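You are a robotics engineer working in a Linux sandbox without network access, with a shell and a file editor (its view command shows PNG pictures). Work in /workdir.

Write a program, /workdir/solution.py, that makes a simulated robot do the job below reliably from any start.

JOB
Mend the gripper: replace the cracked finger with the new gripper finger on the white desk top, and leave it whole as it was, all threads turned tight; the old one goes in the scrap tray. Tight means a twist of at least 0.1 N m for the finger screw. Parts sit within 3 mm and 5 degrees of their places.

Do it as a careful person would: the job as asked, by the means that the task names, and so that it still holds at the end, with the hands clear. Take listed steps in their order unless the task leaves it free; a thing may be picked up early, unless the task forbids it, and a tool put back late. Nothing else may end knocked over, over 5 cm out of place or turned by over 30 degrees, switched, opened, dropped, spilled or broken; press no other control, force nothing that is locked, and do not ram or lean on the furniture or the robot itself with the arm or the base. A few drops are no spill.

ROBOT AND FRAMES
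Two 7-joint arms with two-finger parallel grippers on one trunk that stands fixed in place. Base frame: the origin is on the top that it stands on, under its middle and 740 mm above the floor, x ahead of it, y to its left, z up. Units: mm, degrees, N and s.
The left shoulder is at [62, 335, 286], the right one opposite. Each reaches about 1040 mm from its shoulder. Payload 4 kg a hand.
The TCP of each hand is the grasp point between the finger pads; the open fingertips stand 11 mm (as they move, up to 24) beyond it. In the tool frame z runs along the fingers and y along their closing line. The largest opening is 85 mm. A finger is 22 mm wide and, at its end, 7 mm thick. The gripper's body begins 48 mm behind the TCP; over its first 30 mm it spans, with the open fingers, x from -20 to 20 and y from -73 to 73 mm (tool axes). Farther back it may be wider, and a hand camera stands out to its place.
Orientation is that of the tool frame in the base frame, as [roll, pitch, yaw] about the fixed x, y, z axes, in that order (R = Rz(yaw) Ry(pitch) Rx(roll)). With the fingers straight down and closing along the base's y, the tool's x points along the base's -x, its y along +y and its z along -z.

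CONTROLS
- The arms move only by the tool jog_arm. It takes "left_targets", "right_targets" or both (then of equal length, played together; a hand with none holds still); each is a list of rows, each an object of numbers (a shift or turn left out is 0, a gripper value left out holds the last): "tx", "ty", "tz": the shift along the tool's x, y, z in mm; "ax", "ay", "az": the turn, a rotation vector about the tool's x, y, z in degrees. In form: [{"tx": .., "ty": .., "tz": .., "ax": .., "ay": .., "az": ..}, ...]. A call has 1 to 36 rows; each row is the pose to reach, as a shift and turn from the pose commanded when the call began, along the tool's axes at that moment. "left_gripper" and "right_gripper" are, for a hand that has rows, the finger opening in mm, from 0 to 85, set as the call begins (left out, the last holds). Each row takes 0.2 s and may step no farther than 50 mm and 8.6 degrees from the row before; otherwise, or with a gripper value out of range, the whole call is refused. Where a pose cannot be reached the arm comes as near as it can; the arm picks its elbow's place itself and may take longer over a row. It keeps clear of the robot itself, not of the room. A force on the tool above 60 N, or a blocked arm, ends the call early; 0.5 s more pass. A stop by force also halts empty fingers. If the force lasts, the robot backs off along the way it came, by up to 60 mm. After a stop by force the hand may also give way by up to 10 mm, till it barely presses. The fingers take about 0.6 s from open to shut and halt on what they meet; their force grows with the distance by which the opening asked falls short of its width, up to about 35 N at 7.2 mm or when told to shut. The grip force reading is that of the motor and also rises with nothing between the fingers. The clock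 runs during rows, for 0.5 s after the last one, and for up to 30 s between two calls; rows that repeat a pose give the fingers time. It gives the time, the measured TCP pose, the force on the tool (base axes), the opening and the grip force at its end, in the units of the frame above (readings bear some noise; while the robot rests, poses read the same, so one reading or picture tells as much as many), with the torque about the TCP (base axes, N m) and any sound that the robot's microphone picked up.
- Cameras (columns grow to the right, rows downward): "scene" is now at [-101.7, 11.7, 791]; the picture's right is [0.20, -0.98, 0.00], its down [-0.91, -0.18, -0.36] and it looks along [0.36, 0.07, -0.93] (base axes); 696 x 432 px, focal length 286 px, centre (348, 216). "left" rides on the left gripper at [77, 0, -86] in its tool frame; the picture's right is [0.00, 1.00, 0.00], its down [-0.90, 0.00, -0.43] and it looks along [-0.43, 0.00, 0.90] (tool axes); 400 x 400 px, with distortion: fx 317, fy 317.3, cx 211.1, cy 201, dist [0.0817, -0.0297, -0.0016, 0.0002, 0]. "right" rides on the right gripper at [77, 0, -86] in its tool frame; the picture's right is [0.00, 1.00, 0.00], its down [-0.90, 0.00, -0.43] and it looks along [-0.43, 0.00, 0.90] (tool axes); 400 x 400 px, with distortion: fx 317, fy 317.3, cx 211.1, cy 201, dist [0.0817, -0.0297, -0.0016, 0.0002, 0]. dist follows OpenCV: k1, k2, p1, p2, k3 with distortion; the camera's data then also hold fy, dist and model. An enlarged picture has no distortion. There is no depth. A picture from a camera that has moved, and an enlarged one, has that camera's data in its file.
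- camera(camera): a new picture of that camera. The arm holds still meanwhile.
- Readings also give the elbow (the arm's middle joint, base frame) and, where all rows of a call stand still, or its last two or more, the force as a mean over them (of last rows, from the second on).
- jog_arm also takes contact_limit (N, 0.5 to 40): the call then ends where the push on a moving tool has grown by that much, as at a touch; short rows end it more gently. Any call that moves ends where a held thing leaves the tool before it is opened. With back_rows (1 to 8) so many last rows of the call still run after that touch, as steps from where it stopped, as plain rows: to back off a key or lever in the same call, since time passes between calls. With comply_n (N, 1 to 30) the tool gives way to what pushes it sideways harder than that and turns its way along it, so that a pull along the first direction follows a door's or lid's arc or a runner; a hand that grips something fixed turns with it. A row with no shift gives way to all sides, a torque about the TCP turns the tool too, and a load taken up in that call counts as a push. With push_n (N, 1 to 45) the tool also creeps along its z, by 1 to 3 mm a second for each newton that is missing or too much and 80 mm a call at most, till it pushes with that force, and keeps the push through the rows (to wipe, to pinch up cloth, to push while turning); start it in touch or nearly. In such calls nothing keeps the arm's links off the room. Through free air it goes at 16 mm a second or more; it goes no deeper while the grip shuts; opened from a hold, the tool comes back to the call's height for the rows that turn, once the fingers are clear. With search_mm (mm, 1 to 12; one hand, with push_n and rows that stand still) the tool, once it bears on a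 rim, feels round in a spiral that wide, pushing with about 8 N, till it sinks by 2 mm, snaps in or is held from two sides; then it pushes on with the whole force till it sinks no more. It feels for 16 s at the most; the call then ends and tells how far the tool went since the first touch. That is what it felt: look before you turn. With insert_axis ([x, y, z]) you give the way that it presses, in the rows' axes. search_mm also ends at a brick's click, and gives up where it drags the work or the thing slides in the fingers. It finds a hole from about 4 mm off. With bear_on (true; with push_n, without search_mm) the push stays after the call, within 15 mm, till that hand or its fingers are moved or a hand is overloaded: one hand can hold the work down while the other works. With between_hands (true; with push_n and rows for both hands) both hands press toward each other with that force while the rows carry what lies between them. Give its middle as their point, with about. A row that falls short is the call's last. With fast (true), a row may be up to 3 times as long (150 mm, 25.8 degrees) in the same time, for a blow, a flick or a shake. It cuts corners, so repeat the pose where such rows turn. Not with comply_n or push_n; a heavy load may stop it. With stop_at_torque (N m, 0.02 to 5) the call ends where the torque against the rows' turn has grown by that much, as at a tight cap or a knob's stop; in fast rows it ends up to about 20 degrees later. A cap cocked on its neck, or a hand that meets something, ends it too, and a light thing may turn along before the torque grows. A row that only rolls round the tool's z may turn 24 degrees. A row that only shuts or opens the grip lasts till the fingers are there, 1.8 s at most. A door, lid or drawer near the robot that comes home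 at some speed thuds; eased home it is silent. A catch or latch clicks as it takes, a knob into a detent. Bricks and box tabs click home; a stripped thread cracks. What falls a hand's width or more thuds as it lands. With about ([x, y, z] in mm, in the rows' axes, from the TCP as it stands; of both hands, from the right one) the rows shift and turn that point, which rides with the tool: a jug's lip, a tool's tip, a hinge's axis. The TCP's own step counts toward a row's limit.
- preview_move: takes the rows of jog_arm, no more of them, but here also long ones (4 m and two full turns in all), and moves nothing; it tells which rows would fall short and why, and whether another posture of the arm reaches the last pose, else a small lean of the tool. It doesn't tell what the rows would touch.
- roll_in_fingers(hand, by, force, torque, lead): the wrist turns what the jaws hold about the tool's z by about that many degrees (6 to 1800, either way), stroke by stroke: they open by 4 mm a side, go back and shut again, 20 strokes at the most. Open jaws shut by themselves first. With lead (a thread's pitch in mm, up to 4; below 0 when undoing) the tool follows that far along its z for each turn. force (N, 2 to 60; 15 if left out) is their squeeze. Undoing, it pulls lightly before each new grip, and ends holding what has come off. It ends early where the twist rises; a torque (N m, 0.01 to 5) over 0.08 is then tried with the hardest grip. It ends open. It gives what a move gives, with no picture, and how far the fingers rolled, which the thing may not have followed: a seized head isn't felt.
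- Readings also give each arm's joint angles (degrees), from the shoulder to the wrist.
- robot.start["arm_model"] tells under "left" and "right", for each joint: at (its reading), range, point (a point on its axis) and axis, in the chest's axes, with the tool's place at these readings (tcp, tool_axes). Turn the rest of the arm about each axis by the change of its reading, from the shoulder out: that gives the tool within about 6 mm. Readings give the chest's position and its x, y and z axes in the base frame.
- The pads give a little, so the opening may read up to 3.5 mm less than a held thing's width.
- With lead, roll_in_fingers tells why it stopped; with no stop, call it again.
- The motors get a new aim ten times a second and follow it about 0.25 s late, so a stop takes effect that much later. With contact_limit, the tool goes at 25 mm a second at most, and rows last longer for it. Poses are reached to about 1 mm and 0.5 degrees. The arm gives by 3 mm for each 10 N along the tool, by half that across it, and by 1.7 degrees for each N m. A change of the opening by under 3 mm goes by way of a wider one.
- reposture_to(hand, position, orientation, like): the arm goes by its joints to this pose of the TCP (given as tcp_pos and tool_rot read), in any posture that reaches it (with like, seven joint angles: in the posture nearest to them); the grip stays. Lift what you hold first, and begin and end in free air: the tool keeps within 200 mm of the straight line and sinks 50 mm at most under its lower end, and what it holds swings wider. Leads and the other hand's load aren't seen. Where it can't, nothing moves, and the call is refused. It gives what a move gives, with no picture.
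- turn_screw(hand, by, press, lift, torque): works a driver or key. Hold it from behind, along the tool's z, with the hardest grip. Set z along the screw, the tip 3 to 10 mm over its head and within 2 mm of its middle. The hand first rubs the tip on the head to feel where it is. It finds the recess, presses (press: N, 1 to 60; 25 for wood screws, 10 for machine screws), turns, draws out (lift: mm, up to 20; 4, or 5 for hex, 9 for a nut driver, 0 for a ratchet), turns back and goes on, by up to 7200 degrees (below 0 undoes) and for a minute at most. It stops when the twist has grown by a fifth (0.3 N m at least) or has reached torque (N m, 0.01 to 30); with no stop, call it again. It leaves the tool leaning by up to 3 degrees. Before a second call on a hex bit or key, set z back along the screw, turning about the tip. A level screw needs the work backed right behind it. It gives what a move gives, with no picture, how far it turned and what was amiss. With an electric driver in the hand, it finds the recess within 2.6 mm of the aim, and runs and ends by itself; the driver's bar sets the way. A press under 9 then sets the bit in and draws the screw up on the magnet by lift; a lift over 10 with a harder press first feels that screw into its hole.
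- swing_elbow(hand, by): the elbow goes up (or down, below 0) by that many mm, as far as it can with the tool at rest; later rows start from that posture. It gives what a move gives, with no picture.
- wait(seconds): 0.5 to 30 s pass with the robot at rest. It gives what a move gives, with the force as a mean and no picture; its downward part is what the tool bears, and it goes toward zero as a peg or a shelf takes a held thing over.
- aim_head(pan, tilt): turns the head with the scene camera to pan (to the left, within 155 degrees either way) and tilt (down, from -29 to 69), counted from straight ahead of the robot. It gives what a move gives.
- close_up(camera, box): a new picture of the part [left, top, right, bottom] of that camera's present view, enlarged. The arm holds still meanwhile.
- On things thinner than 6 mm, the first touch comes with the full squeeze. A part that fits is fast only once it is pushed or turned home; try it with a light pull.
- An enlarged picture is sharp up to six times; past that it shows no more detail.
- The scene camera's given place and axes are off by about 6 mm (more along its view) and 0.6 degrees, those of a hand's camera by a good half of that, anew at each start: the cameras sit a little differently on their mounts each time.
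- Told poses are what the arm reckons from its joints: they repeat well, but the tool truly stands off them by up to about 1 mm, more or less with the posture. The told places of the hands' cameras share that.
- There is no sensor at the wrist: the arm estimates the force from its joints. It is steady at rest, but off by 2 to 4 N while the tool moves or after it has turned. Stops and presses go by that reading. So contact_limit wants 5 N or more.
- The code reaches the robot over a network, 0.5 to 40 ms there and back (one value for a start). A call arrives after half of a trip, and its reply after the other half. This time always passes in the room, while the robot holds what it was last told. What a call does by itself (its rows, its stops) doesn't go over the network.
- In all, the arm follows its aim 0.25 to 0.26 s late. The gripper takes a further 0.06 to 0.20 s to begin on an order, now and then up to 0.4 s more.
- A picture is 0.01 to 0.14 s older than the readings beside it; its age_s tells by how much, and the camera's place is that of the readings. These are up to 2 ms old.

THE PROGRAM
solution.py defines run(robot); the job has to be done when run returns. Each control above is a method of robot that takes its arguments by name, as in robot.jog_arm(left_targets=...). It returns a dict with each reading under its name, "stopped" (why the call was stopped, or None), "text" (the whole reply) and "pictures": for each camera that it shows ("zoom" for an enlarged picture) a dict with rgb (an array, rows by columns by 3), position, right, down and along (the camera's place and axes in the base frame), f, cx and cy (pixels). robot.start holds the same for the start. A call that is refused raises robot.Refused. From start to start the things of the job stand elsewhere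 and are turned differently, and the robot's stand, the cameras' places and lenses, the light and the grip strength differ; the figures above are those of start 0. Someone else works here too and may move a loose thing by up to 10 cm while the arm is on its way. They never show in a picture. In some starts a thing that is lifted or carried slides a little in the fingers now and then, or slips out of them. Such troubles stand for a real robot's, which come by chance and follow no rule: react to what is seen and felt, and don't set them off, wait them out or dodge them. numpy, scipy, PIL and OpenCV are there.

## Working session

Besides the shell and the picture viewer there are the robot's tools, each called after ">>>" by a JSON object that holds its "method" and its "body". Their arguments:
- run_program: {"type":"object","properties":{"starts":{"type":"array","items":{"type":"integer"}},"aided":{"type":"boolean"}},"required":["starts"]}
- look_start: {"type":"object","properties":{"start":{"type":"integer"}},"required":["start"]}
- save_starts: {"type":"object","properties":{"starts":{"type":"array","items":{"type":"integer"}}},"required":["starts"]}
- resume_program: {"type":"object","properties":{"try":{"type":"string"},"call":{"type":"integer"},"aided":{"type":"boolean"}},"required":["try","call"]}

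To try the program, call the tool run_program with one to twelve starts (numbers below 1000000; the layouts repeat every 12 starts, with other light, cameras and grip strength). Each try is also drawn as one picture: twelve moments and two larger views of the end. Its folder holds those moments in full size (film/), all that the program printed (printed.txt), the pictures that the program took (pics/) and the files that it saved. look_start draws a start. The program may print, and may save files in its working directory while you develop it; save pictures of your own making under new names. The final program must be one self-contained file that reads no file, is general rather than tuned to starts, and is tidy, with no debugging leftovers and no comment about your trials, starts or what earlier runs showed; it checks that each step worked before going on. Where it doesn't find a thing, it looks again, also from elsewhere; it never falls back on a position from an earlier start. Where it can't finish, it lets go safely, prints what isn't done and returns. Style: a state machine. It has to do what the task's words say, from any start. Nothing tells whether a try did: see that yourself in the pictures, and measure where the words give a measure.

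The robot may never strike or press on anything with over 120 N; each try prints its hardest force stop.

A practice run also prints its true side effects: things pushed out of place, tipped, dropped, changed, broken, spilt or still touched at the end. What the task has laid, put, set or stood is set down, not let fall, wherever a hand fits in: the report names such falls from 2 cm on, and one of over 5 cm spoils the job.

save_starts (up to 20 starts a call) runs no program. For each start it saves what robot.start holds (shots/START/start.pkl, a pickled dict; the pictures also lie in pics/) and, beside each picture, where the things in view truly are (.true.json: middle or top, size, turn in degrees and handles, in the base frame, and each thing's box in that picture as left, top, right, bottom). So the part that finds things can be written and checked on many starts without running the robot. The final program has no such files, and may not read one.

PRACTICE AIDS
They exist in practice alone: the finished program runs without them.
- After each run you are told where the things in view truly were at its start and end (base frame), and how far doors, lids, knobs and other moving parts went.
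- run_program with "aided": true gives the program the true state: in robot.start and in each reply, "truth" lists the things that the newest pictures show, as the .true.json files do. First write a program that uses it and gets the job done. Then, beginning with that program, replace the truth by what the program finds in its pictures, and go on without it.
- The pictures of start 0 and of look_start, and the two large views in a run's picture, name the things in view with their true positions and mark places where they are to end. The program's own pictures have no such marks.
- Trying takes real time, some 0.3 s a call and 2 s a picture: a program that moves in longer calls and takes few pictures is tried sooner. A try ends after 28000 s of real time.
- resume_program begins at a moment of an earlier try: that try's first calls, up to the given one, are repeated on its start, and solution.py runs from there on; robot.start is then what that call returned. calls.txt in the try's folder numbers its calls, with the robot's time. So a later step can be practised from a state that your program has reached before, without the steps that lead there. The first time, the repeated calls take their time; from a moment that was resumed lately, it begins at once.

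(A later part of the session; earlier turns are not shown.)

```bash
cd /workdir && ls && wc -l src/*.py && cat src/a_geometry.py src/b_motion.py
```

```text
__pycache__
dev
mont.py
pics
runs
shots
solution.py
src
start0
  118 src/a_geometry.py
  402 src/b_motion.py
  344 src/c_vision.py
  205 src/d_bench.py
  320 src/e_driver.py
  497 src/f_job.py
 1886 total
import itertools
from collections import Counter, namedtuple

import cv2
import numpy as np
from scipy import ndimage
from scipy.optimize import least_squares, minimize
from scipy.sparse.csgraph import dijkstra
from scipy.spatial.transform import Rotation


class Trouble(Exception):
    """A step did not work; the state machine decides what follows."""


class Refusal(Trouble):
    """The robot refused a call, and nothing moved."""


class Blocked(Trouble):
    """An arm has found no way to its aim and stands in free air."""


class Slip(Trouble):
    """The held thing has left the fingers."""

    def __init__(self, thing):
        super().__init__(f"the {thing} has slipped out of the fingers")
        self.thing = thing


# ---------------------------------------------------------------- geometry
# Poses are 4x4 matrices in the base frame; lengths in mm, angles in degrees.

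def frame(position=(0, 0, 0), rotation=None):
    pose = np.eye(4)
    pose[:3, 3] = position
    if rotation is not None:
        pose[:3, :3] = rotation
    return pose


def shift(x=0.0, y=0.0, z=0.0):
    return frame((x, y, z))


def turn(x=0.0, y=0.0, z=0.0):
    return frame(rotation=Rotation.from_rotvec([x, y, z], degrees=True).as_matrix())


def level(position, yaw):
    """An upright frame whose x axis points to the azimuth yaw."""
    return frame(position) @ turn(z=yaw)


def downward(position, azimuth):
    """A tool pose with the fingers straight down and the camera toward azimuth."""
    return level(position, azimuth) @ turn(x=180)


def raised(pose, by):
    return shift(z=by) @ pose


def inverse(pose):
    return np.linalg.inv(pose)


def apply(pose, points):
    return np.asarray(points, float) @ pose[:3, :3].T + pose[:3, 3]


def difference(start, end):
    """Shift and rotation vector from start to end, in the axes of start."""
    step = inverse(start) @ end
    return step[:3, 3], Rotation.from_matrix(step[:3, :3]).as_rotvec(degrees=True)


def between(start, end, share):
    offset, spin = difference(start, end)
    return start @ frame(offset * share) @ turn(*spin * share)


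def norm(vector):
    return np.linalg.norm(vector, axis=-1)


def unit(vector):
    return vector / np.maximum(norm(vector), 1e-9)[..., None]


def heading(vector):
    return float(np.degrees(np.arctan2(vector[1], vector[0])))


def wrap(angle):
    return (angle + 180) % 360 - 180


def distance(first, second):
    """How far two poses stand apart, a degree counting as a millimetre."""
    offset, spin = difference(first, second)
    return norm(offset) + norm(spin)


def balls_along(start, end, count, radius):
    """Rows of (x, y, z, radius) that stand for a rod."""
    return np.c_[np.linspace(start, end, count), np.full(count, radius)]


def moved_balls(pose, balls):
    return np.c_[apply(pose, balls[:, :3]), balls[:, 3]]


def gap_to_boxes(points, boxes):
    """How far each point stands from the nearest of the (pose, half sizes)."""
    return np.min([norm(np.maximum(np.abs(apply(inverse(pose), points)) - half, 0)) for pose, half in boxes], axis=0)


# ---------------------------------------------------------------- the arms and the room

UPPER_ARM, FOREARM, WRIST_TO_TCP = 421.0, 314.4, 310.0
JOINT_SIGNS = {"left": (-1, 1, 1, 1, 1, 1, 1), "right": (1, 1, -1, 1, -1, 1, -1)}
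SWIVELS = np.radians([0, -10, 10, -22, 22, -36, 36, -52, 52])
FINGERTIP = 24.0            # how far the nearly shut fingertips stand beyond the TCP
LOW_ROOM = 275.0            # below this height, unknown things may stand around the work
SHOULDER_ROOM = 405.0       # the robot itself takes up this much to each side
SIDE_ROOM = 620.0           # a work place leaves about this much room to each side of the work
BUSY = 8.0                  # the cost of freeing a hand, in the measure of the postures' costs
NOTHING = np.zeros((0, 4))
HAND_BALLS = np.vstack([
    balls_along((0, 0, -310), (0, 0, -190), 4, 46), balls_along((0, 0, -160), (0, 0, -100), 3, 41),
    balls_along((56, -24, -142), (56, 24, -142), 2, 28), [[88, 0, -93, 23], [-34, 0, -98, 25]],
    balls_along((0, -18, -60), (0, 18, -60), 2, 22), balls_along((0, -56, -76), (0, 56, -76), 2, 15)])
BODY = 8 + len(HAND_BALLS)  # so many balls stand for an arm and its hand; those of fingers and load follow
MAST_BALLS = balls_along((0, 0, 113), (-150, 0, 790), 24, 22)
MAST_BOXES = [(level((0, 0, 25), 0), (48, 48, 25)), (level((0, 0, 72), 0), (34, 34, 23)),
              (level((-6, 0, 105), 0), (84, 26, 10))]


def spin_matrices(axis, angles):
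    cos, sin = np.cos(angles), np.sin(angles)
    first, second = (0, 1) if axis == 2 else (2, 0)
    matrices = np.zeros(angles.shape + (3, 3))
    matrices[..., axis, axis] = 1
    matrices[..., first, first] = matrices[..., second, second] = cos
    matrices[..., second, first], matrices[..., first, second] = sin, -sin
    return matrices


def zyz_branches(matrices):
    """Both sets of z-y-z angles of each rotation, stacked on the last axis but one."""
    middle = np.arccos(np.clip(matrices[..., 2, 2], -1, 1))
    first = np.arctan2(matrices[..., 1, 2], matrices[..., 0, 2])
    last = np.arctan2(matrices[..., 2, 1], -matrices[..., 2, 0])
    return np.stack([np.stack([first, middle, last], -1),
                     np.stack([first + np.pi, -middle, last + np.pi], -1)], -2)


class Arm:
    """Shoulder-elbow-wrist model of an arm, close enough to choose postures and paths."""

    def __init__(self, name, start):
        model = start["arm_model"][name]
        self.shoulder = np.array(start["chest position"]) + (*model["point"][0][:2], 0)
        self.limits = np.array(model["range"], float)
        self.signs = np.array(JOINT_SIGNS[name])
        self.column = balls_along((*self.shoulder[:2], 20), self.shoulder, 8, 52)
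        self.upright = balls_along(self.shoulder, self.shoulder + (0, 0, UPPER_ARM), 10, 52)    # when parked

    def postures(self, poses):
        """Joint angles [pose, option, 7] for each elbow place and branch of the shoulder; NaN out of reach."""
        rotations = poses[:, None, :3, :3]
        line = poses[:, None, :3, 3] - WRIST_TO_TCP * rotations[..., 2] - self.shoulder
        length, along = norm(line)[..., None], unit(line)
        ahead = (UPPER_ARM ** 2 - FOREARM ** 2 + length ** 2) / (2 * length)
        radius = np.sqrt(np.maximum(UPPER_ARM ** 2 - ahead ** 2, 1.0))
        up = unit((0, 0, 1) - along * along[..., 2:])
        aside = np.cos(SWIVELS)[:, None] * up + np.sin(SWIVELS)[:, None] * np.cross(along, up)
        elbow = ahead * along + radius * aside
        upper, fore = unit(elbow), unit(line - elbow)
        hinge = unit(np.cross(upper, fore))
        at_elbow = np.stack([np.cross(hinge, upper), hinge, upper], -1)
        bend = np.arccos(np.clip((upper * fore).sum(-1), -1, 1))
        at_wrist = at_elbow @ spin_matrices(1, bend)
        joints = np.empty(bend.shape + (2, 7))
        joints[..., :3] = zyz_branches(at_elbow)
        joints[..., 3] = bend[..., None]
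        joints[..., 4:] = zyz_branches(at_wrist.swapaxes(-1, -2) @ (rotations * (-1, -1, 1)))[..., :1, :]
        joints = wrap(np.degrees(joints) * self.signs).reshape(len(poses), -1, 7)
        joints[np.abs(ahead[:, 0, 0]) >= UPPER_ARM] = np.nan
        return joints

    def skeleton(self, joints):
        """Elbow, wrist, TCP and tool axes at these joint angles."""
        angles = np.radians(joints * self.signs)
        chain = list(itertools.accumulate(
            (spin_matrices(2 - i % 2, angles[..., i]) for i in range(7)), np.matmul))
        elbow = self.shoulder + UPPER_ARM * chain[2][..., 2]
        wrist = elbow + FOREARM * chain[4][..., 2]
        return elbow, wrist, wrist + WRIST_TO_TCP * chain[6][..., 2], chain[6] * (-1, -1, 1)

    def balls(self, joints, tool_balls):
        """Centres [..., n, 3] and radii of the balls that stand for the moving arm and its tool."""
        elbow, wrist, tcp, axes = self.skeleton(joints)
        links = [self.shoulder + (elbow - self.shoulder) * s for s in (0.45, 0.65, 0.85, 1)]
        links += [elbow + (wrist - elbow) * s for s in (0.2, 0.4, 0.6, 0.8)]
        tool = tcp[..., None, :] + tool_balls[:, :3] @ axes.swapaxes(-1, -2)
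        return np.concatenate([np.stack(links, -2), tool], -2), np.r_[[50] * 8, tool_balls[:, 3]]

    def strain(self, joints):
        """A cost that grows toward the ends of the joints' ranges and toward a straight elbow or wrist."""
        share = (joints - self.limits.mean(1)) / (np.diff(self.limits)[:, 0] / 2)
        within = ((joints > self.limits[:, 0] + 4) & (joints < self.limits[:, 1] - 4)).all(-1)
        straight = (np.maximum(35 - joints[..., [3, 5]], 0) / 12) ** 2
        return np.where(within, 3 * (share ** 10).sum(-1) + (0.5 * share[..., [2, 4]] ** 2 + straight).sum(-1), np.inf)


class Room:
    """What the arms must keep off: the desk, the mast, the known things and all unknown ground."""

    def __init__(self):
        self.things = {}        # name -> list of (pose, half sizes)
        self.ground = []        # the same for things that have been taken away
        self.middle = None      # of the work

    @property
    def sides(self):
        """Beyond these, a wall may stand."""
        right, left = (0, 0) if self.middle is None else (self.middle[1] - SIDE_ROOM, self.middle[1] + SIDE_ROOM)
        return min(right, -SHOULDER_ROOM), max(left, SHOULDER_ROOM)

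    def free_ground(self):
        """Half planes (normals, offsets) of the outline of the desk area that the work takes up."""
        corners = [apply(pose, np.array(half) * (sx, sy, 0))[:2] for boxes in (self.ground, *self.things.values())
                   for pose, half in boxes for sx in (-1, 1) for sy in (-1, 1)]
        angles = np.radians(np.arange(0, 360, 15))
        normals = np.c_[np.cos(angles), np.sin(angles)]
        return normals, (np.array(corners) @ normals.T).max(0) if corners else np.full(len(normals), -1e4)

    def boxes(self, but=()):
        return MAST_BOXES + [box for name, boxes in self.things.items() if name not in but for box in boxes]

    def clearance(self, centres, radii, balls, near=()):
        """The least gap between each set of balls and the room; fingers and load may touch the near things."""
        normals, offsets = self.free_ground()
        height = centres[..., 2]
        outside = (centres[..., :2] @ normals.T - offsets).max(-1)
        gap = np.maximum(height - LOW_ROOM, 0.9 * (95 + 0.45 * height - outside))
        gap[..., :BODY] = np.minimum(gap, height)[..., :BODY]
        gap = np.minimum(gap, np.minimum(centres[..., 1] - self.sides[0], self.sides[1] - centres[..., 1]))
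        gap = np.minimum(gap, gap_to_boxes(centres, self.boxes(but=near)))
        if near:
            gap[..., :BODY] = np.minimum(gap[..., :BODY], gap_to_boxes(centres[..., :BODY, :], self.boxes()))
        squares = (centres ** 2).sum(-1)[..., None] - 2 * centres @ balls[:, :3].T + (balls[:, :3] ** 2).sum(-1)
        gap = np.minimum(gap, (np.sqrt(np.maximum(squares, 0)) - balls[:, 3]).min(-1))
        return (gap - radii).min(-1)


class Link:
    """The robot's controls, with the newest readings."""

    def __init__(self, robot):
        self.robot = robot
        self.readings = dict(robot.start)

    def call(self, control, **arguments):
        try:
            reply = getattr(self.robot, control)(**arguments)
        except self.robot.Refused as refusal:
            raise Refusal(f"{control} was refused: {refusal}") from None
        self.readings.update(reply)
        return reply


class Hand:
    """One arm with its gripper: straight moves, touches and checked travel."""

    def __init__(self, name, link, room):
        self.name, self.link, self.room = name, link, room
        self.arm = Arm(name, link.robot.start)
        side = np.sign(self.arm.shoulder[1])
        self.parkings = [level((*self.arm.shoulder[:2], 430), side * outward) @ downward((reach, 0, 0), 0)
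                         for outward, reach in ((-7, 320), (0, 240), (30, 260), (30, 190), (60, 250), (60, 190), (90, 240))]
        self.home = self.parkings[0]
        self.other = None
        self.held, self.load = None, NOTHING        # the held thing's name, and its balls in the tool frame
        self.aim = self.pose                        # the pose last commanded
        self.shunned = []                           # poses that could not be reached, or showed nothing

    def reading(self, what):
        return np.array(self.link.readings[f"{self.name}_{what}"], float)

    @property
    def pose(self):
        axes = Rotation.from_euler("xyz", self.reading("tool_rot"), degrees=True).as_matrix()
        return frame(self.reading("tcp_pos"), axes)

    @property
    def opening(self):
        return float(self.reading("opening"))

    @property
    def joints(self):
        return self.reading("joint angles")

    @property
    def busy(self):
        """What it costs to free this hand for other work."""
        return BUSY if self.held else 0.0

    # planning

    def tool_balls(self, opening=None, load=None):
        half = (self.opening if opening is None else opening) / 2
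        finger = [(x, half + 3, z, 5.5) for x in (-6, 6) for z in (16, 0)]
        finger += [(0, half + 18, -26, 14), (0, half / 2 + 37, -52, 14)]
        fingers = [(x, side * y, z, radius) for side in (-1, 1) for x, y, z, radius in finger]
        return np.vstack([HAND_BALLS, fingers, self.load if load is None else load])

    def body(self, joints=None, opening=None, load=None):
        """The balls of the arm and its tool in one or more postures."""
        centres, radii = self.arm.balls(self.joints if joints is None else joints, self.tool_balls(opening, load))
        return np.c_[centres.reshape(-1, 3), np.resize(radii, centres.size // 3)]

    def clearance(self, joints, tool_balls, others, near=()):
        """Gap to the room and to the other arm's balls; to the own column for all but the upper arm."""
        centres, radii = self.arm.balls(joints, tool_balls)
        balls = np.vstack([MAST_BALLS, self.other.arm.column, others])
        own = norm(centres[..., 8:, None, :] - self.arm.column[:, :3]) - self.arm.column[:, 3]
        return np.minimum(self.room.clearance(centres, radii, balls, near), (own.min(-1) - radii[8:]).min(-1))

    def elbow_room(self, joints):
        """The gap between the arm's two long links and all else."""
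        centres, radii = self.arm.balls(joints, HAND_BALLS)
        return self.room.clearance(centres[:8], radii[:8], np.vstack([MAST_BALLS, self.other.arm.column, self.other.body()]))

    def plan(self, poses, opening=None, load=None, near=(), others=None):
        """Cost and joint angles of the best posture for all these poses, with the other arm parked."""
        joints = self.arm.postures(np.array(poses))
        cost = self.arm.strain(joints).max(0) + np.repeat(SWIVELS ** 2 * 2, 2)
        cost[(np.abs(np.diff(joints, axis=0)) > 150).any((0, 2))] = np.inf
        usable = np.isfinite(cost)
        if usable.any():
            others = self.other.arm.upright if others is None else others
            gap = self.clearance(joints[:, usable], self.tool_balls(opening, load), others, near).min(0)
            cost[usable] += np.where(gap > 2, (np.maximum(30 - gap, 0) / 14) ** 2, np.inf)
        best = int(np.argmin(cost))
        return cost[best] + 4 * sum(distance(poses[0], pose) < 35 for pose in self.shunned), joints[:, best]

    # straight moves

    def check(self, stopped):
        if self.held and (self.opening < 3 or "left the tool" in (stopped or "")):
            thing, self.held, self.load = self.held, None, NOTHING
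            raise Slip(thing)

    def play(self, poses, grip=None, **options):
        """Passes through the poses, a row each; returns why it stopped, or None."""
        for first in range(0, len(poses), 36):
            part = poses[first:first + 36]
            rows = [dict(zip(("tx", "ty", "tz", "ax", "ay", "az"), map(float, np.r_[difference(self.aim, pose)])))
                    for pose in part]
            if grip is not None:
                options[f"{self.name}_gripper"] = float(grip)
            reply = self.link.call("jog_arm", **{f"{self.name}_targets": rows}, **options)
            short = "out of reach" in reply["text"]
            self.aim = self.pose if reply["stopped"] or short else part[-1]
            self.check(reply["stopped"])
            if short:
                raise Trouble(f"the {self.name} hand fell short of its aim")
            if reply["stopped"]:
                return reply["stopped"]
        return None

    def line(self, target, step=45.0):
        offset, spin = difference(self.aim, target)
        count = max(1, int(np.ceil(max(norm(offset) / step, norm(spin) / 8.3))))
        return [between(self.aim, target, (i + 1) / count) for i in range(count)]

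    def move(self, target, grip=None, step=45.0, **options):
        """A straight move through free air."""
        stopped = self.play(self.line(target, step), grip, **options)
        if stopped:
            raise Trouble(f"the {self.name} hand was stopped: {stopped}")

    def touch(self, target, force, step=3.0):
        """Moves slowly toward the target; tells whether something was met on the way."""
        return self.play(self.line(target, step), contact_limit=force) is not None

    def press(self, target, limit=14.0):
        """Leans toward a target just inside a surface; returns by how much the hand stays short of it."""
        way = unit(target[:3, 3] - self.aim[:3, 3])
        self.touch(target, limit)
        return float((target[:3, 3] - self.pose[:3, 3]) @ way)

    def feel(self, target):
        """Moves slowly toward the target until the hand bears on something; tells whether it does."""
        ahead = frame(2.5 * unit(target[:3, 3] - self.aim[:3, 3]))
        while self.touch(target, 6, 2.0):
            if self.press(ahead @ self.pose) > 1.4:
                return True
            if (target[:3, 3] - self.aim[:3, 3]) @ ahead[:3, 3] <= 0:
                break
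        return False

    def take(self, thing, widths, load):
        """Shuts the fingers on a thing whose width lies in the given range."""
        self.play([self.aim], 0)
        if not widths[0] < self.opening < widths[1]:
            found = self.opening
            self.release(min(widths[1] + 14, 85))
            raise Trouble(f"the {self.name} hand shut to {found:.0f} mm and has not got the {thing}")
        self.held, self.load = thing, load

    def release(self, opening):
        self.held, self.load = None, NOTHING
        self.play([self.aim], opening)

    def back_off(self):
        """Gets clear of whatever the hand has been working at."""
        self.aim = self.pose
        if not self.held and self.opening < 3:
            self.release(20)
        target = raised(self.aim, 50) if self.held else self.aim @ shift(z=-80)
        hemmed_in = self.clearance(self.joints, self.tool_balls(), self.other.body()) < 15
        if hemmed_in and np.nanmin(self.arm.strain(self.arm.postures(target[None]))) < 10:
            self.move(target, step=20)

    # travel by the joints

    def reposture(self, target, joints):
        """One leg by the joints; tells whether the robot agreed to it."""
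        angles = Rotation.from_matrix(target[:3, :3]).as_euler("xyz", degrees=True)
        try:
            reply = self.link.call("reposture_to", hand=self.name, position=target[:3, 3].tolist(),
                                   orientation=angles.tolist(), like=joints.tolist())
        except Refusal:
            return False
        self.aim = self.pose if reply["stopped"] else target
        self.check(reply["stopped"])
        if reply["stopped"]:
            raise Trouble(f"the {self.name} hand was stopped: {reply['stopped']}")
        return True

    def leg_cost(self, start, end, others):
        """The cost of going straight by the joints between two postures; infinite if unsafe."""
        path = np.linspace(start, end, 21)
        tcp = self.arm.skeleton(path)[2]
        if norm(tcp - np.linspace(tcp[0], tcp[-1], 21)).max() > 170 or tcp[:, 2].min() < tcp[[0, -1], 2].min() - 35:
            return np.inf
        gaps = self.clearance(path, self.tool_balls(), others)
        wanted = np.minimum(np.minimum(gaps[0] - 3 + 0.15 * norm(tcp - tcp[0]),
                                       gaps[-1] - 3 + 0.15 * norm(tcp - tcp[-1])), 35)
        lack = np.maximum(wanted - gaps, 0).max()
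        return np.inf if lack > 20 else 25 + np.abs(end - start).max() + lack ** 2

    def waypoints(self, start, goal, others):
        """Clear poses above the way between two postures, each with a posture to match."""
        wishes = [(self.home, start), (self.home, goal)]
        for share in (0, 0.5, 1):
            like = start + share * (goal - start)
            pose = frame(*self.arm.skeleton(like)[2:])
            inward = (*unit(self.home[:2, 3] - pose[:2, 3]), 0)
            wishes += [(frame(np.multiply(inward, across) + (0, 0, up)) @ pose, like)
                       for across, up in ((0, 80), (0, 170), (90, 120), (150, 260))]
        for pose, like in wishes:
            options = self.arm.postures(pose[None])[0]
            cost = self.arm.strain(options) + np.nan_to_num(norm(options - like)) / 30
            best = options[np.argmin(cost)]
            if np.isfinite(cost.min()) and self.clearance(best, self.tool_balls(), others) > 25:
                yield pose, best

    def travel(self, target, joints):
        """Goes by the joints to a pose in free air, by way of higher poses where need be."""
        others = self.other.body()
        stops = [(self.pose, self.joints), (target, joints)] + list(self.waypoints(self.joints, joints, others))
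        costs = np.zeros((len(stops), len(stops)))
        for i, k in itertools.combinations(range(len(stops)), 2):
            costs[i, k] = costs[k, i] = self.leg_cost(stops[i][1], stops[k][1], others)
        here = refusals = 0
        while here != 1:
            following = dijkstra(costs, indices=1, return_predecessors=True)[1][here]
            if following < 0 or refusals > 3:
                self.shunned.append(target)
                raise Blocked(f"no clear way for the {self.name} arm")
            if self.reposture(*stops[following]):
                here = following
            else:
                costs[here, following] = costs[following, here] = np.inf
                refusals += following == 1

    def gap_to(self, balls, joints=None):
        own = self.body(joints)
        return (norm(own[:, None, :3] - balls[:, :3]) - own[:, None, 3] - balls[:, 3]).min()

    def park(self, away_from):
        """Goes to the parking place that keeps best out of the way of these balls.

        A hand that holds something stays over the desk, abreast of the work, and moves no more than it must."""
        def cost(option):
            pose, (effort, (joints,)) = option
            if not np.isfinite(effort):
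                return np.inf
            if self.held:
                effort += ((pose[0, 3] - self.room.middle[0]) / 90) ** 2 + 5 * (distance(self.pose, pose) > 10)
            return effort + (max(150 - self.gap_to(away_from, joints), 0) / 35) ** 2 + norm(joints - self.joints) / 200

        poses = [raised(pose, 40 if self.held else 0) for pose in self.parkings]
        best = min(((pose, self.plan([pose], others=NOTHING)) for pose in poses), key=cost)
        if not np.isfinite(cost(best)):
            raise Blocked(f"no place to park the {self.name} arm")
        pose, (_, (joints,)) = best
        if distance(self.pose, pose) > 10:
            self.travel(pose, joints)

    def go(self, target, postures):
        """Travels to the first of the planned postures, once the other arm is out of the way of them all."""
        self.other.park(self.body(np.vstack([postures, np.linspace(self.joints, postures[0], 4)[1:]])))
        self.travel(target, postures[0])
```

```bash
cd /workdir && cat src/c_vision.py
```

```text
# ---------------------------------------------------------------- pictures

def camera_pose(picture):
    axes = np.column_stack([picture[name] for name in ("right", "down", "along")])
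    return frame(picture["position"], Rotation.from_matrix(axes).as_matrix())


class View:
    """An enlarged picture with its pinhole camera and its white-balanced colours."""

    def __init__(self, picture, correction, white):
        self.told = camera_pose(picture)
        self.pose = self.told @ correction
        self.focal, self.centre = picture["f"], np.array([picture["cx"], picture["cy"]]) - 0.5
        self.rgb = (cv2.GaussianBlur(picture["rgb"].astype(np.float32), (0, 0), 1.0) + 4) / white
        red, green, blue = np.moveaxis(np.log(self.rgb), -1, 0)
        self.redness, self.yellowness = red - green, green - blue
        grey = (np.abs(self.redness) < 0.12) & (np.abs(self.yellowness) < 0.15)
        self.rgb /= np.percentile(self.rgb[grey, 1] if grey.mean() > 0.1 else self.rgb.max(-1), 75)
        self.light = self.rgb.max(-1)

    def mask(self, colour):
        (least_red, most_red), (least_yellow, most_yellow) = COLOURS[colour]
        return ((self.redness > least_red) & (self.redness < most_red) & (self.light > 0.2)
                & (self.yellowness > least_yellow) & (self.yellowness < most_yellow))

    def pixels(self, points):
        local = (np.asarray(points) - self.pose[:3, 3]) @ self.pose[:3, :3]
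        return self.centre + self.focal * local[..., :2] / np.maximum(local[..., 2:], 1.0)

    def ray(self, pixel):
        return self.pose[:3, :3] @ np.r_[(np.asarray(pixel) - self.centre) / self.focal, 1]

    def ground(self, pixel, height):
        """The point at this height that shows at the pixel."""
        ray = self.ray(pixel)
        return self.pose[:3, 3] + ray * (height - self.pose[2, 3]) / min(ray[2], -0.05)

    def pixel_size(self, point):
        return abs((point - self.pose[:3, 3]) @ self.pose[:3, 2]) / self.focal

    def sample(self, image, points):
        """The image's values where these points show."""
        columns, rows = np.moveaxis(self.pixels(points), -1, 0)
        return ndimage.map_coordinates(image.astype(np.float32), (rows, columns), order=1, mode="nearest")

    def blobs(self, colour, height, least, most, span=0.0, whole=True):
        """(pixels, middle) of each patch of this colour whose area in mm2 lies in the range.

        Two patches within span of each other with something dark between them also count as one."""
        mask = cv2.morphologyEx(self.mask(colour).astype(np.uint8), cv2.MORPH_OPEN, np.ones((3, 3)))
        if colour == "tan":
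            mask = cv2.morphologyEx(mask, cv2.MORPH_CLOSE, np.ones((5, 5)))
        labels = ndimage.label(ndimage.binary_fill_holes(mask))[0]

        def within(patches, smallest):
            blobs = [(pixels, self.ground(pixels.mean(0), height)) for pixels in patches]
            return [(pixels, middle) for pixels, middle in blobs if smallest < len(pixels) * self.pixel_size(middle) ** 2 < most]

        if whole:
            labels[np.isin(labels, np.r_[labels[[0, -1]].ravel(), labels[:, [0, -1]].ravel()])] = 0
        pieces = within([np.c_[where[::-1]] for where in ndimage.value_indices(labels, ignore_value=0).values()], least / 6)
        pairs = [np.vstack([one, other]) for (one, here), (other, there) in itertools.combinations(pieces, 2)
                 if norm(here - there) < span and self.sample(self.light, np.linspace(here, there, 20)).min() < 0.38]
        return within([pixels for pixels, _ in pieces] + pairs, least)


class Eye:
    """A camera, with the correction of its told place once that is known."""

    def __init__(self, name, link, carrier=np.eye(4)):
        picture = link.robot.start["pictures"][name]
        self.name, self.link = name, link
        self.size = np.array(picture["rgb"].shape[1::-1])
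        self.focal, self.centre = picture["f"], np.array([picture["cx"], picture["cy"]])
        self.mount = inverse(carrier) @ camera_pose(picture)
        self.correction = np.eye(4)
        self.whites = []            # the colour of the desk in each wide view so far

    def view(self, picture):
        return View(picture, self.correction, np.median(self.whites, axis=0))

    def picture(self, low, high):
        box = [int(round(value)) for value in (*low, *high)]
        return self.link.call("close_up", camera=self.name, box=box)["pictures"]["zoom"]

    def wide(self):
        picture = self.picture((0, 0), self.size)
        rgb = picture["rgb"].reshape(-1, 3).astype(np.float32) + 4
        bright = rgb[rgb[:, 1] >= np.percentile(rgb[:, 1], 70)]
        self.whites.append(np.median(bright / bright[:, 1:2], axis=0))
        return self.view(picture)

    def close(self, carrier, point, half):
        """A view of what lies within so many mm of the point."""
        local = apply(inverse(carrier @ self.mount @ self.correction), point)
        radius = np.clip(self.focal * half / max(local[2], 1), self.size.min() / 12, self.size.min() / 2)
        middle = np.clip(self.centre + self.focal * local[:2] / max(local[2], 1), radius, self.size - radius)
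        return self.view(self.picture(middle - radius, middle + radius))

    def panorama(self, corners):
        """One sharp view, pieced together from four, of the ground that these corners span."""
        pixels = np.clip(self.wide().pixels(corners), 0, self.size)
        tile = self.size * min((np.ptp(pixels, axis=0) / self.size).max(), 1) / 2
        middle = np.clip((pixels.min(0) + pixels.max(0)) / 2, tile, self.size - tile)
        tiles = [self.picture(np.maximum(low - 2, 0), np.minimum(low + tile + 2, self.size))
                 for low in middle - tile * np.array([(0, 0), (0, 1), (1, 0), (1, 1)])]
        centre = np.max([(tile["cx"], tile["cy"]) for tile in tiles], 0)
        canvas = np.zeros((*self.size[::-1] * 2, 3), np.uint8)
        for tile in tiles:
            scale = tiles[0]["f"] / tile["f"]
            placing = np.c_[np.eye(2) * scale, centre - scale * np.array([tile["cx"], tile["cy"]])]
            cv2.warpAffine(tile["rgb"], placing, canvas.shape[1::-1], canvas, cv2.INTER_NEAREST, cv2.BORDER_TRANSPARENT)
        return self.view(dict(tiles[0], rgb=canvas, cx=centre[0], cy=centre[1]))


# ---------------------------------------------------------------- the things and how they are found
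# A finger's frame lies under the middle of its foot; x points away from its upright.

def prism(profile, width):
    return np.array([(x, y, z) for x, z in profile for y in (-width / 2, width / 2)], float)


def resting(solids, rotation):
    """The frame of solids that lie so turned on a level, with their middle above the origin."""
    corners = apply(rotation, np.vstack(solids))
    return shift(*-corners[:, :2].mean(0), -corners[:, 2].min()) @ rotation


COLOURS = {"orange": ((0.38, 1.2), (0.28, 2.0)), "tan": ((0.14, 0.42), (0.11, 0.6)),
           "red": ((0.5, 2.5), (-0.3, 0.3)), "green": ((-1.5, -0.18), (0.15, 1.2)),
           "pale": ((-0.1, 0.1), (-0.13, 0.13))}
FINGER = [prism([(-32, 0), (32, 0), (32, 8), (-32, 8)], 24),
          prism([(-29, 8), (-15, 8), (-23, 70), (-29, 70)], 24)]
PAD = prism([(-31.6, 39), (-29, 39), (-29, 70), (-31.6, 70)], 23)      # black, on the upright's front
FINGER_RESTS = [resting(FINGER, rotation) for rotation in
                (turn(), turn(x=90), turn(x=-90), turn(y=-90), turn(y=131.5))]
FOOT = 8.0                      # thickness of a finger's foot
HOLES = np.array([(20, 0, FOOT), (-2, 0, FOOT)], float)     # the outer and the inner one
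POCKET_FLOOR = 74.0
OTHER_FINGER = shift(x=-98) @ turn(z=180)
TRAY = [prism([(-68, 0), (68, 0), (70, 28), (-70, 28)], 109)]
TRAY_FLOOR = 4.0
HOLE_WIDTH, HEAD_WIDTH = 7.4, 10.5
HEAD_RIM = 3.0                  # height of the visible rim of a screw's head over its underside
SHANK = 13.0                    # length of a screw under its head
DRIVER_DIP = 3.0                # a lying screwdriver points so far down
DRIVER_LENGTH, NECK = 204.0, 90.0       # from the screwdriver's rear end to its tip and to its green neck


def match(view, blob, solids, rests, height, pad=None):
    """(overlap, pose) of the placement of the solids on a level that best explains the blob."""
    pixels, middle = blob
    size = np.ptp(pixels, axis=0) + 1
    scale, margin = min(1.0, 70 / size.max()), int(size.max() * 0.4) + 4
    corner = pixels.min(0) - margin
    seen = np.zeros(size[::-1] + 2 * margin, np.float32)
    seen[tuple((pixels - corner).T[::-1])] = 1
    seen = cv2.GaussianBlur(cv2.resize(seen, None, fx=scale, fy=scale, interpolation=cv2.INTER_AREA), (0, 0), 1.0)
    columns, rows = (corner[axis] + (np.arange(seen.shape[1 - axis]) + 0.5) / scale for axis in (0, 1))
    pictured = np.outer((rows > 0) & (rows < view.light.shape[0]), (columns > 0) & (columns < view.light.shape[1]))

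    def drawn(pose):
        canvas = np.zeros(seen.shape, np.uint8)
        parts = [(corners, 255) for corners in solids]
        if pad is not None and (view.pose[:3, 3] - pose[:3, 3]) @ pose[:3, 0] < pad[:, 0].min():
            parts.append((pad, 0))
        for corners, shade in parts:
            outline = (view.pixels(apply(pose, corners)) - corner + 0.5) * scale - 0.5
            cv2.fillConvexPoly(canvas, cv2.convexHull(np.int32(outline * 16)), shade, cv2.LINE_AA, 4)
        return cv2.GaussianBlur(canvas.astype(np.float32) / 255 * pictured, (0, 0), 1.0)

    def misfit(place, rest):
        shape = drawn(level((*place[:2], height), place[2]) @ rest)
        return 1 - 2 * (shape * seen).sum() / ((shape ** 2).sum() + (seen ** 2).sum())

    def centred(yaw, rest):
        moments = cv2.moments(drawn(level((*middle[:2], height), yaw) @ rest))
        pixel = np.array([moments["m10"], moments["m01"]]) / max(moments["m00"], 1e-6)
        shown = view.ground((pixel + 0.5) / scale - 0.5 + corner, middle[2])
        return np.r_[2 * middle[:2] - shown[:2], yaw]

    found = []
    for rest in rests:
        guesses = sorted((centred(yaw, rest) for yaw in range(0, 360, 15)), key=lambda place: misfit(place, rest))
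        for place in guesses[:3 if rest is rests[0] else 2]:
            fit = minimize(misfit, place, (rest,), "Nelder-Mead", options={
                "initial_simplex": place + np.vstack([np.zeros(3), np.diag([2, 2, 6])]), "xatol": 0.15, "fatol": 1e-4})
            doubt = 0 if rest is rests[0] else 0.025
            found.append((1 - fit.fun - doubt, level((*fit.x[:2], height), fit.x[2]) @ rest))
    return max(found, key=lambda each: each[0])


def find_fingers(view, colour, height=0.0, rests=FINGER_RESTS):
    return [match(view, blob, FINGER, rests, height, PAD) for blob in view.blobs(colour, height + 18, 500, 4500, 75)]


def find_loose_fingers(view, colour, seat):
    """Fingers on the seat, in the tray or on the desk, but not the gripper's other one."""
    def off_the_gripper(pose):
        middles = [apply(mounted, (-10, 0, 18)) for mounted in (seat, seat @ OTHER_FINGER)]
        return norm(view.ground(view.pixels(apply(pose, (-10, 0, 18))), middles[0][2]) - middles).min() > 40

    def amid_red(pose):
        middle = apply(pose, (-10, 0, 18))
        around = [apply(level((*middle[:2], 0), yaw), (reach, 0, 0)) for yaw in range(0, 360, 15) for reach in (22, 32)]
        red, bare = view.sample(view.mask("red"), around).mean(), view.sample(view.mask("pale"), around).mean()
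        return red > max(bare, 0.15)

    found = [each for each in find_fingers(view, colour, POCKET_FLOOR, FINGER_RESTS[:1]) if distance(each[1], seat) < 30]
    for height in (0.0, TRAY_FLOOR):
        found += [(score, pose) for score, pose in find_fingers(view, colour, height)
                  if off_the_gripper(pose) and amid_red(pose) == (height == TRAY_FLOOR)]
    return found


def find_trays(view):
    return [match(view, blob, TRAY, [turn()], 0.0) for blob in view.blobs("red", 15, 10000, 24000, whole=False)]


def find_mounts(view):
    """Poses of a mounted tan finger that faces an orange one."""
    tan = view.mask("tan")
    found = []
    for overlap, intact in find_fingers(view, "orange", POCKET_FLOOR, FINGER_RESTS[:1]):
        cracked = intact @ OTHER_FINGER
        foot = [(x, y, FOOT) for x in (-10, 6, 9, 12, 28) for y in (-8, -4, 4, 8)]
        found.append((overlap * min(1.0, 0.5 + view.sample(tan, apply(cracked, foot)).mean()), cracked))
    return found


def find_drivers(view):
    """Frames at the rear end of a screwdriver, x toward its tip: a green neck between a dark grip and a shaft."""
    green = view.mask("green")
    handle = green | (view.light < 0.45)
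    yaws = np.arange(0, 360, 1.5)
    axes = np.array([(turn(z=yaw) @ turn(y=DRIVER_DIP))[:3, 0] for yaw in yaws])
    found = []
    for _, collar in view.blobs("green", 14, 200, 2000):
        sight = unit(view.pose[:3, 3] - collar)
        sideways = unit(np.cross(axes, sight))

        def mean(image, along, across, which=slice(None)):
            """Means along the axis, for each yaw and each distance from the axis."""
            points = (collar + np.subtract(along, NECK)[:, None, None, None] * axes[which][:, None]
                      + np.array(across)[:, None] * sideways[which][:, None])
            return view.sample(image, points).mean(0)

        behind = np.arange(14, 62, 4)
        fit = mean(handle, behind, np.arange(-15, 16, 2)).mean(1) - mean(handle, behind, (-21, -19, -17, 17, 19, 21)).mean(1)
        best = [np.argmax(fit)]
        yaw = yaws[best][0] + np.average(wrap(yaws - yaws[best]), weights=np.maximum(fit - 0.9 * fit[best], 0) + 1e-12)
        grip = mean(handle & ~green, np.arange(36, 60, 3), (-5, 0, 5), best).mean()
        cap = min(1.0, mean(green, np.arange(-16, 20, 2), (-8, -4, 4, 8), best).mean() / 0.08)
        cuts = np.array([mean(view.light, [along], np.arange(-10, 10.1, 0.5), best)[0] for along in range(122, 200, 2)])
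        streaks = np.abs(cuts - ndimage.median_filter(cuts, (1, 27), mode="nearest"))[:, 10:-10].max(1)
        shaft = min(1.0, (streaks > 0.06).mean() / 0.5)
        lean = axes[best][0] @ sight / sight[2]
        pose = level((*collar[:2], 13), yaw) @ turn(y=DRIVER_DIP) @ shift(x=-NECK + 9 * min(lean, 0))
        if sight[2] > 0.35:
            found.append((grip * (0.8 + 0.2 * cap) * (0.7 + 0.3 * shaft), pose))
    return found


def find_bare(view):
    """Points of the desk with nothing but even, pale ground around them."""
    cell = 4
    grid = np.stack(np.meshgrid(np.arange(-100, 700, cell), np.arange(-500, 500, cell), [0], indexing="ij"), -1)[:, :, 0]
    light, redness, yellowness = (view.sample(image, grid) for image in (view.light, view.redness, view.yellowness))
    edges = ndimage.morphological_gradient(np.log(light), size=3)
    pixels = view.pixels(grid)
    bare = ((light > 0.5) & (edges < 0.13) & (np.abs(redness) < 0.1) & (np.abs(yellowness) < 0.13)
            & (pixels > 0).all(-1) & (pixels < view.light.shape[::-1]).all(-1))
    room = cell * ndimage.distance_transform_edt(np.pad(bare, 1))[1:-1, 1:-1]
    return grid[::6, ::6][room[::6, ::6] > 48]


def find_circles(view, pose, middles, diameter, leeway):
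    """Screw heads or holes on a finger's foot, looked for about these points of the finger's frame.

    Returns their places in the base frame and how clear each is, from 0 to about 1."""
    cell, radius = 0.15, diameter / 2
    span = np.arange(-leeway - radius - 3, leeway + radius + 3.01, cell)
    grid = np.stack([*np.meshgrid(span, span, indexing="ij"), np.zeros((len(span),) * 2)], -1)
    excess = view.rgb[..., 0] - view.rgb[..., 2]
    tops = np.array([view.sample(excess, apply(pose, middle + grid)) for middle in middles])
    tops /= max(np.percentile(tops, 90), 0.1)
    near = np.arange(-int((radius + 2) / cell), int((radius + 2) / cell) + 1) * cell
    outward = np.hypot(*np.meshgrid(near, near)) - radius
    ring = outward * np.exp(-(outward / 0.7) ** 2) / np.maximum(outward + radius, 1)
    edges = np.array([cv2.filter2D(top, -1, ring / ring[ring > 0].sum()) for top in tops])
    together = ndimage.maximum_filter(edges, (1, 13, 13)).min(0) * (np.abs(grid).max(-1) <= leeway)
    common = grid[np.unravel_index(together.argmax(), together.shape)]
    places, strengths = [], []
    for middle, edge in zip(middles, edges):
        edge = edge * (norm(grid - common) < 2.8)
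        weights = np.maximum(edge - 0.93 * edge.max(), 0) + 1e-12
        places.append(middle + np.average(grid.reshape(-1, 3), 0, weights.ravel()))
        strengths.append(edge.max())
    return apply(pose, places), np.array(strengths)


def find_bit(views, size):
    """The pixel where the held screwdriver's black tip ends, from views of it over changing ground.

    size is the width of a pixel at the tip."""
    light = np.max([view.light for view in views], axis=0)
    dark = np.maximum(1 - light / np.median(light), 0)

    def box(width, height, right=0.0, down=0.0):
        mean = ndimage.uniform_filter(dark, (int(height / size), int(width / size)))
        return ndimage.shift(mean, (-down / size, -right / size), order=0, cval=1)

    fit = box(6, 2) - np.max([box(9, 2, down=-5), box(2, 4, right=-5), box(2, 4, right=5)], axis=0)
    row, column = np.unravel_index(fit.argmax(), fit.shape)
    if fit[row, column] < 0.25:
        return None
    corner = np.array([column - int(4.5 / size), row - int(5 / size)])
    black = dark[corner[1]:row + int(1 / size), corner[0]:column + int(4.5 / size)] > 0.55 * box(6, 2)[row, column]
    columns = np.nonzero(black.sum(0) > 2)[0]
    middle = (columns[0] + columns[-1]) / 2
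    if not 5.3 < np.ptp(columns) * size < 7.2:
        return None
    return corner + (middle, black.argmax(0)[columns[np.abs(columns - middle) * size < 2.7]].mean() - 0.5)


def adjust(sightings, guess):
    """The camera's correction and the seat's pose that explain several views of the seat's two screws."""
    def unpack(values):
        return frame(values[:3]) @ turn(*values[3:6]), level((*values[6:8], POCKET_FLOOR), values[8])

    def residuals(values):
        correction, seat = unpack(values)
        heads = apply(seat, HOLES + (0, 0, HEAD_RIM))
        errors = []
        for view, pixels in sightings:
            view.pose = view.told @ correction
            errors.append((view.pixels(heads) - pixels).ravel() * view.pixel_size(heads[0]))
        return np.r_[np.concatenate(errors) / 0.12, values[:6] / (2, 2, 5, 0.35, 0.35, 0.35)]

    fit = least_squares(residuals, np.r_[np.zeros(6), guess[:2, 3], heading(guess[:3, 0])])
    residuals(fit.x)
    return (*unpack(fit.x), 0.12 * np.abs(fit.fun[:-6]).max())
```

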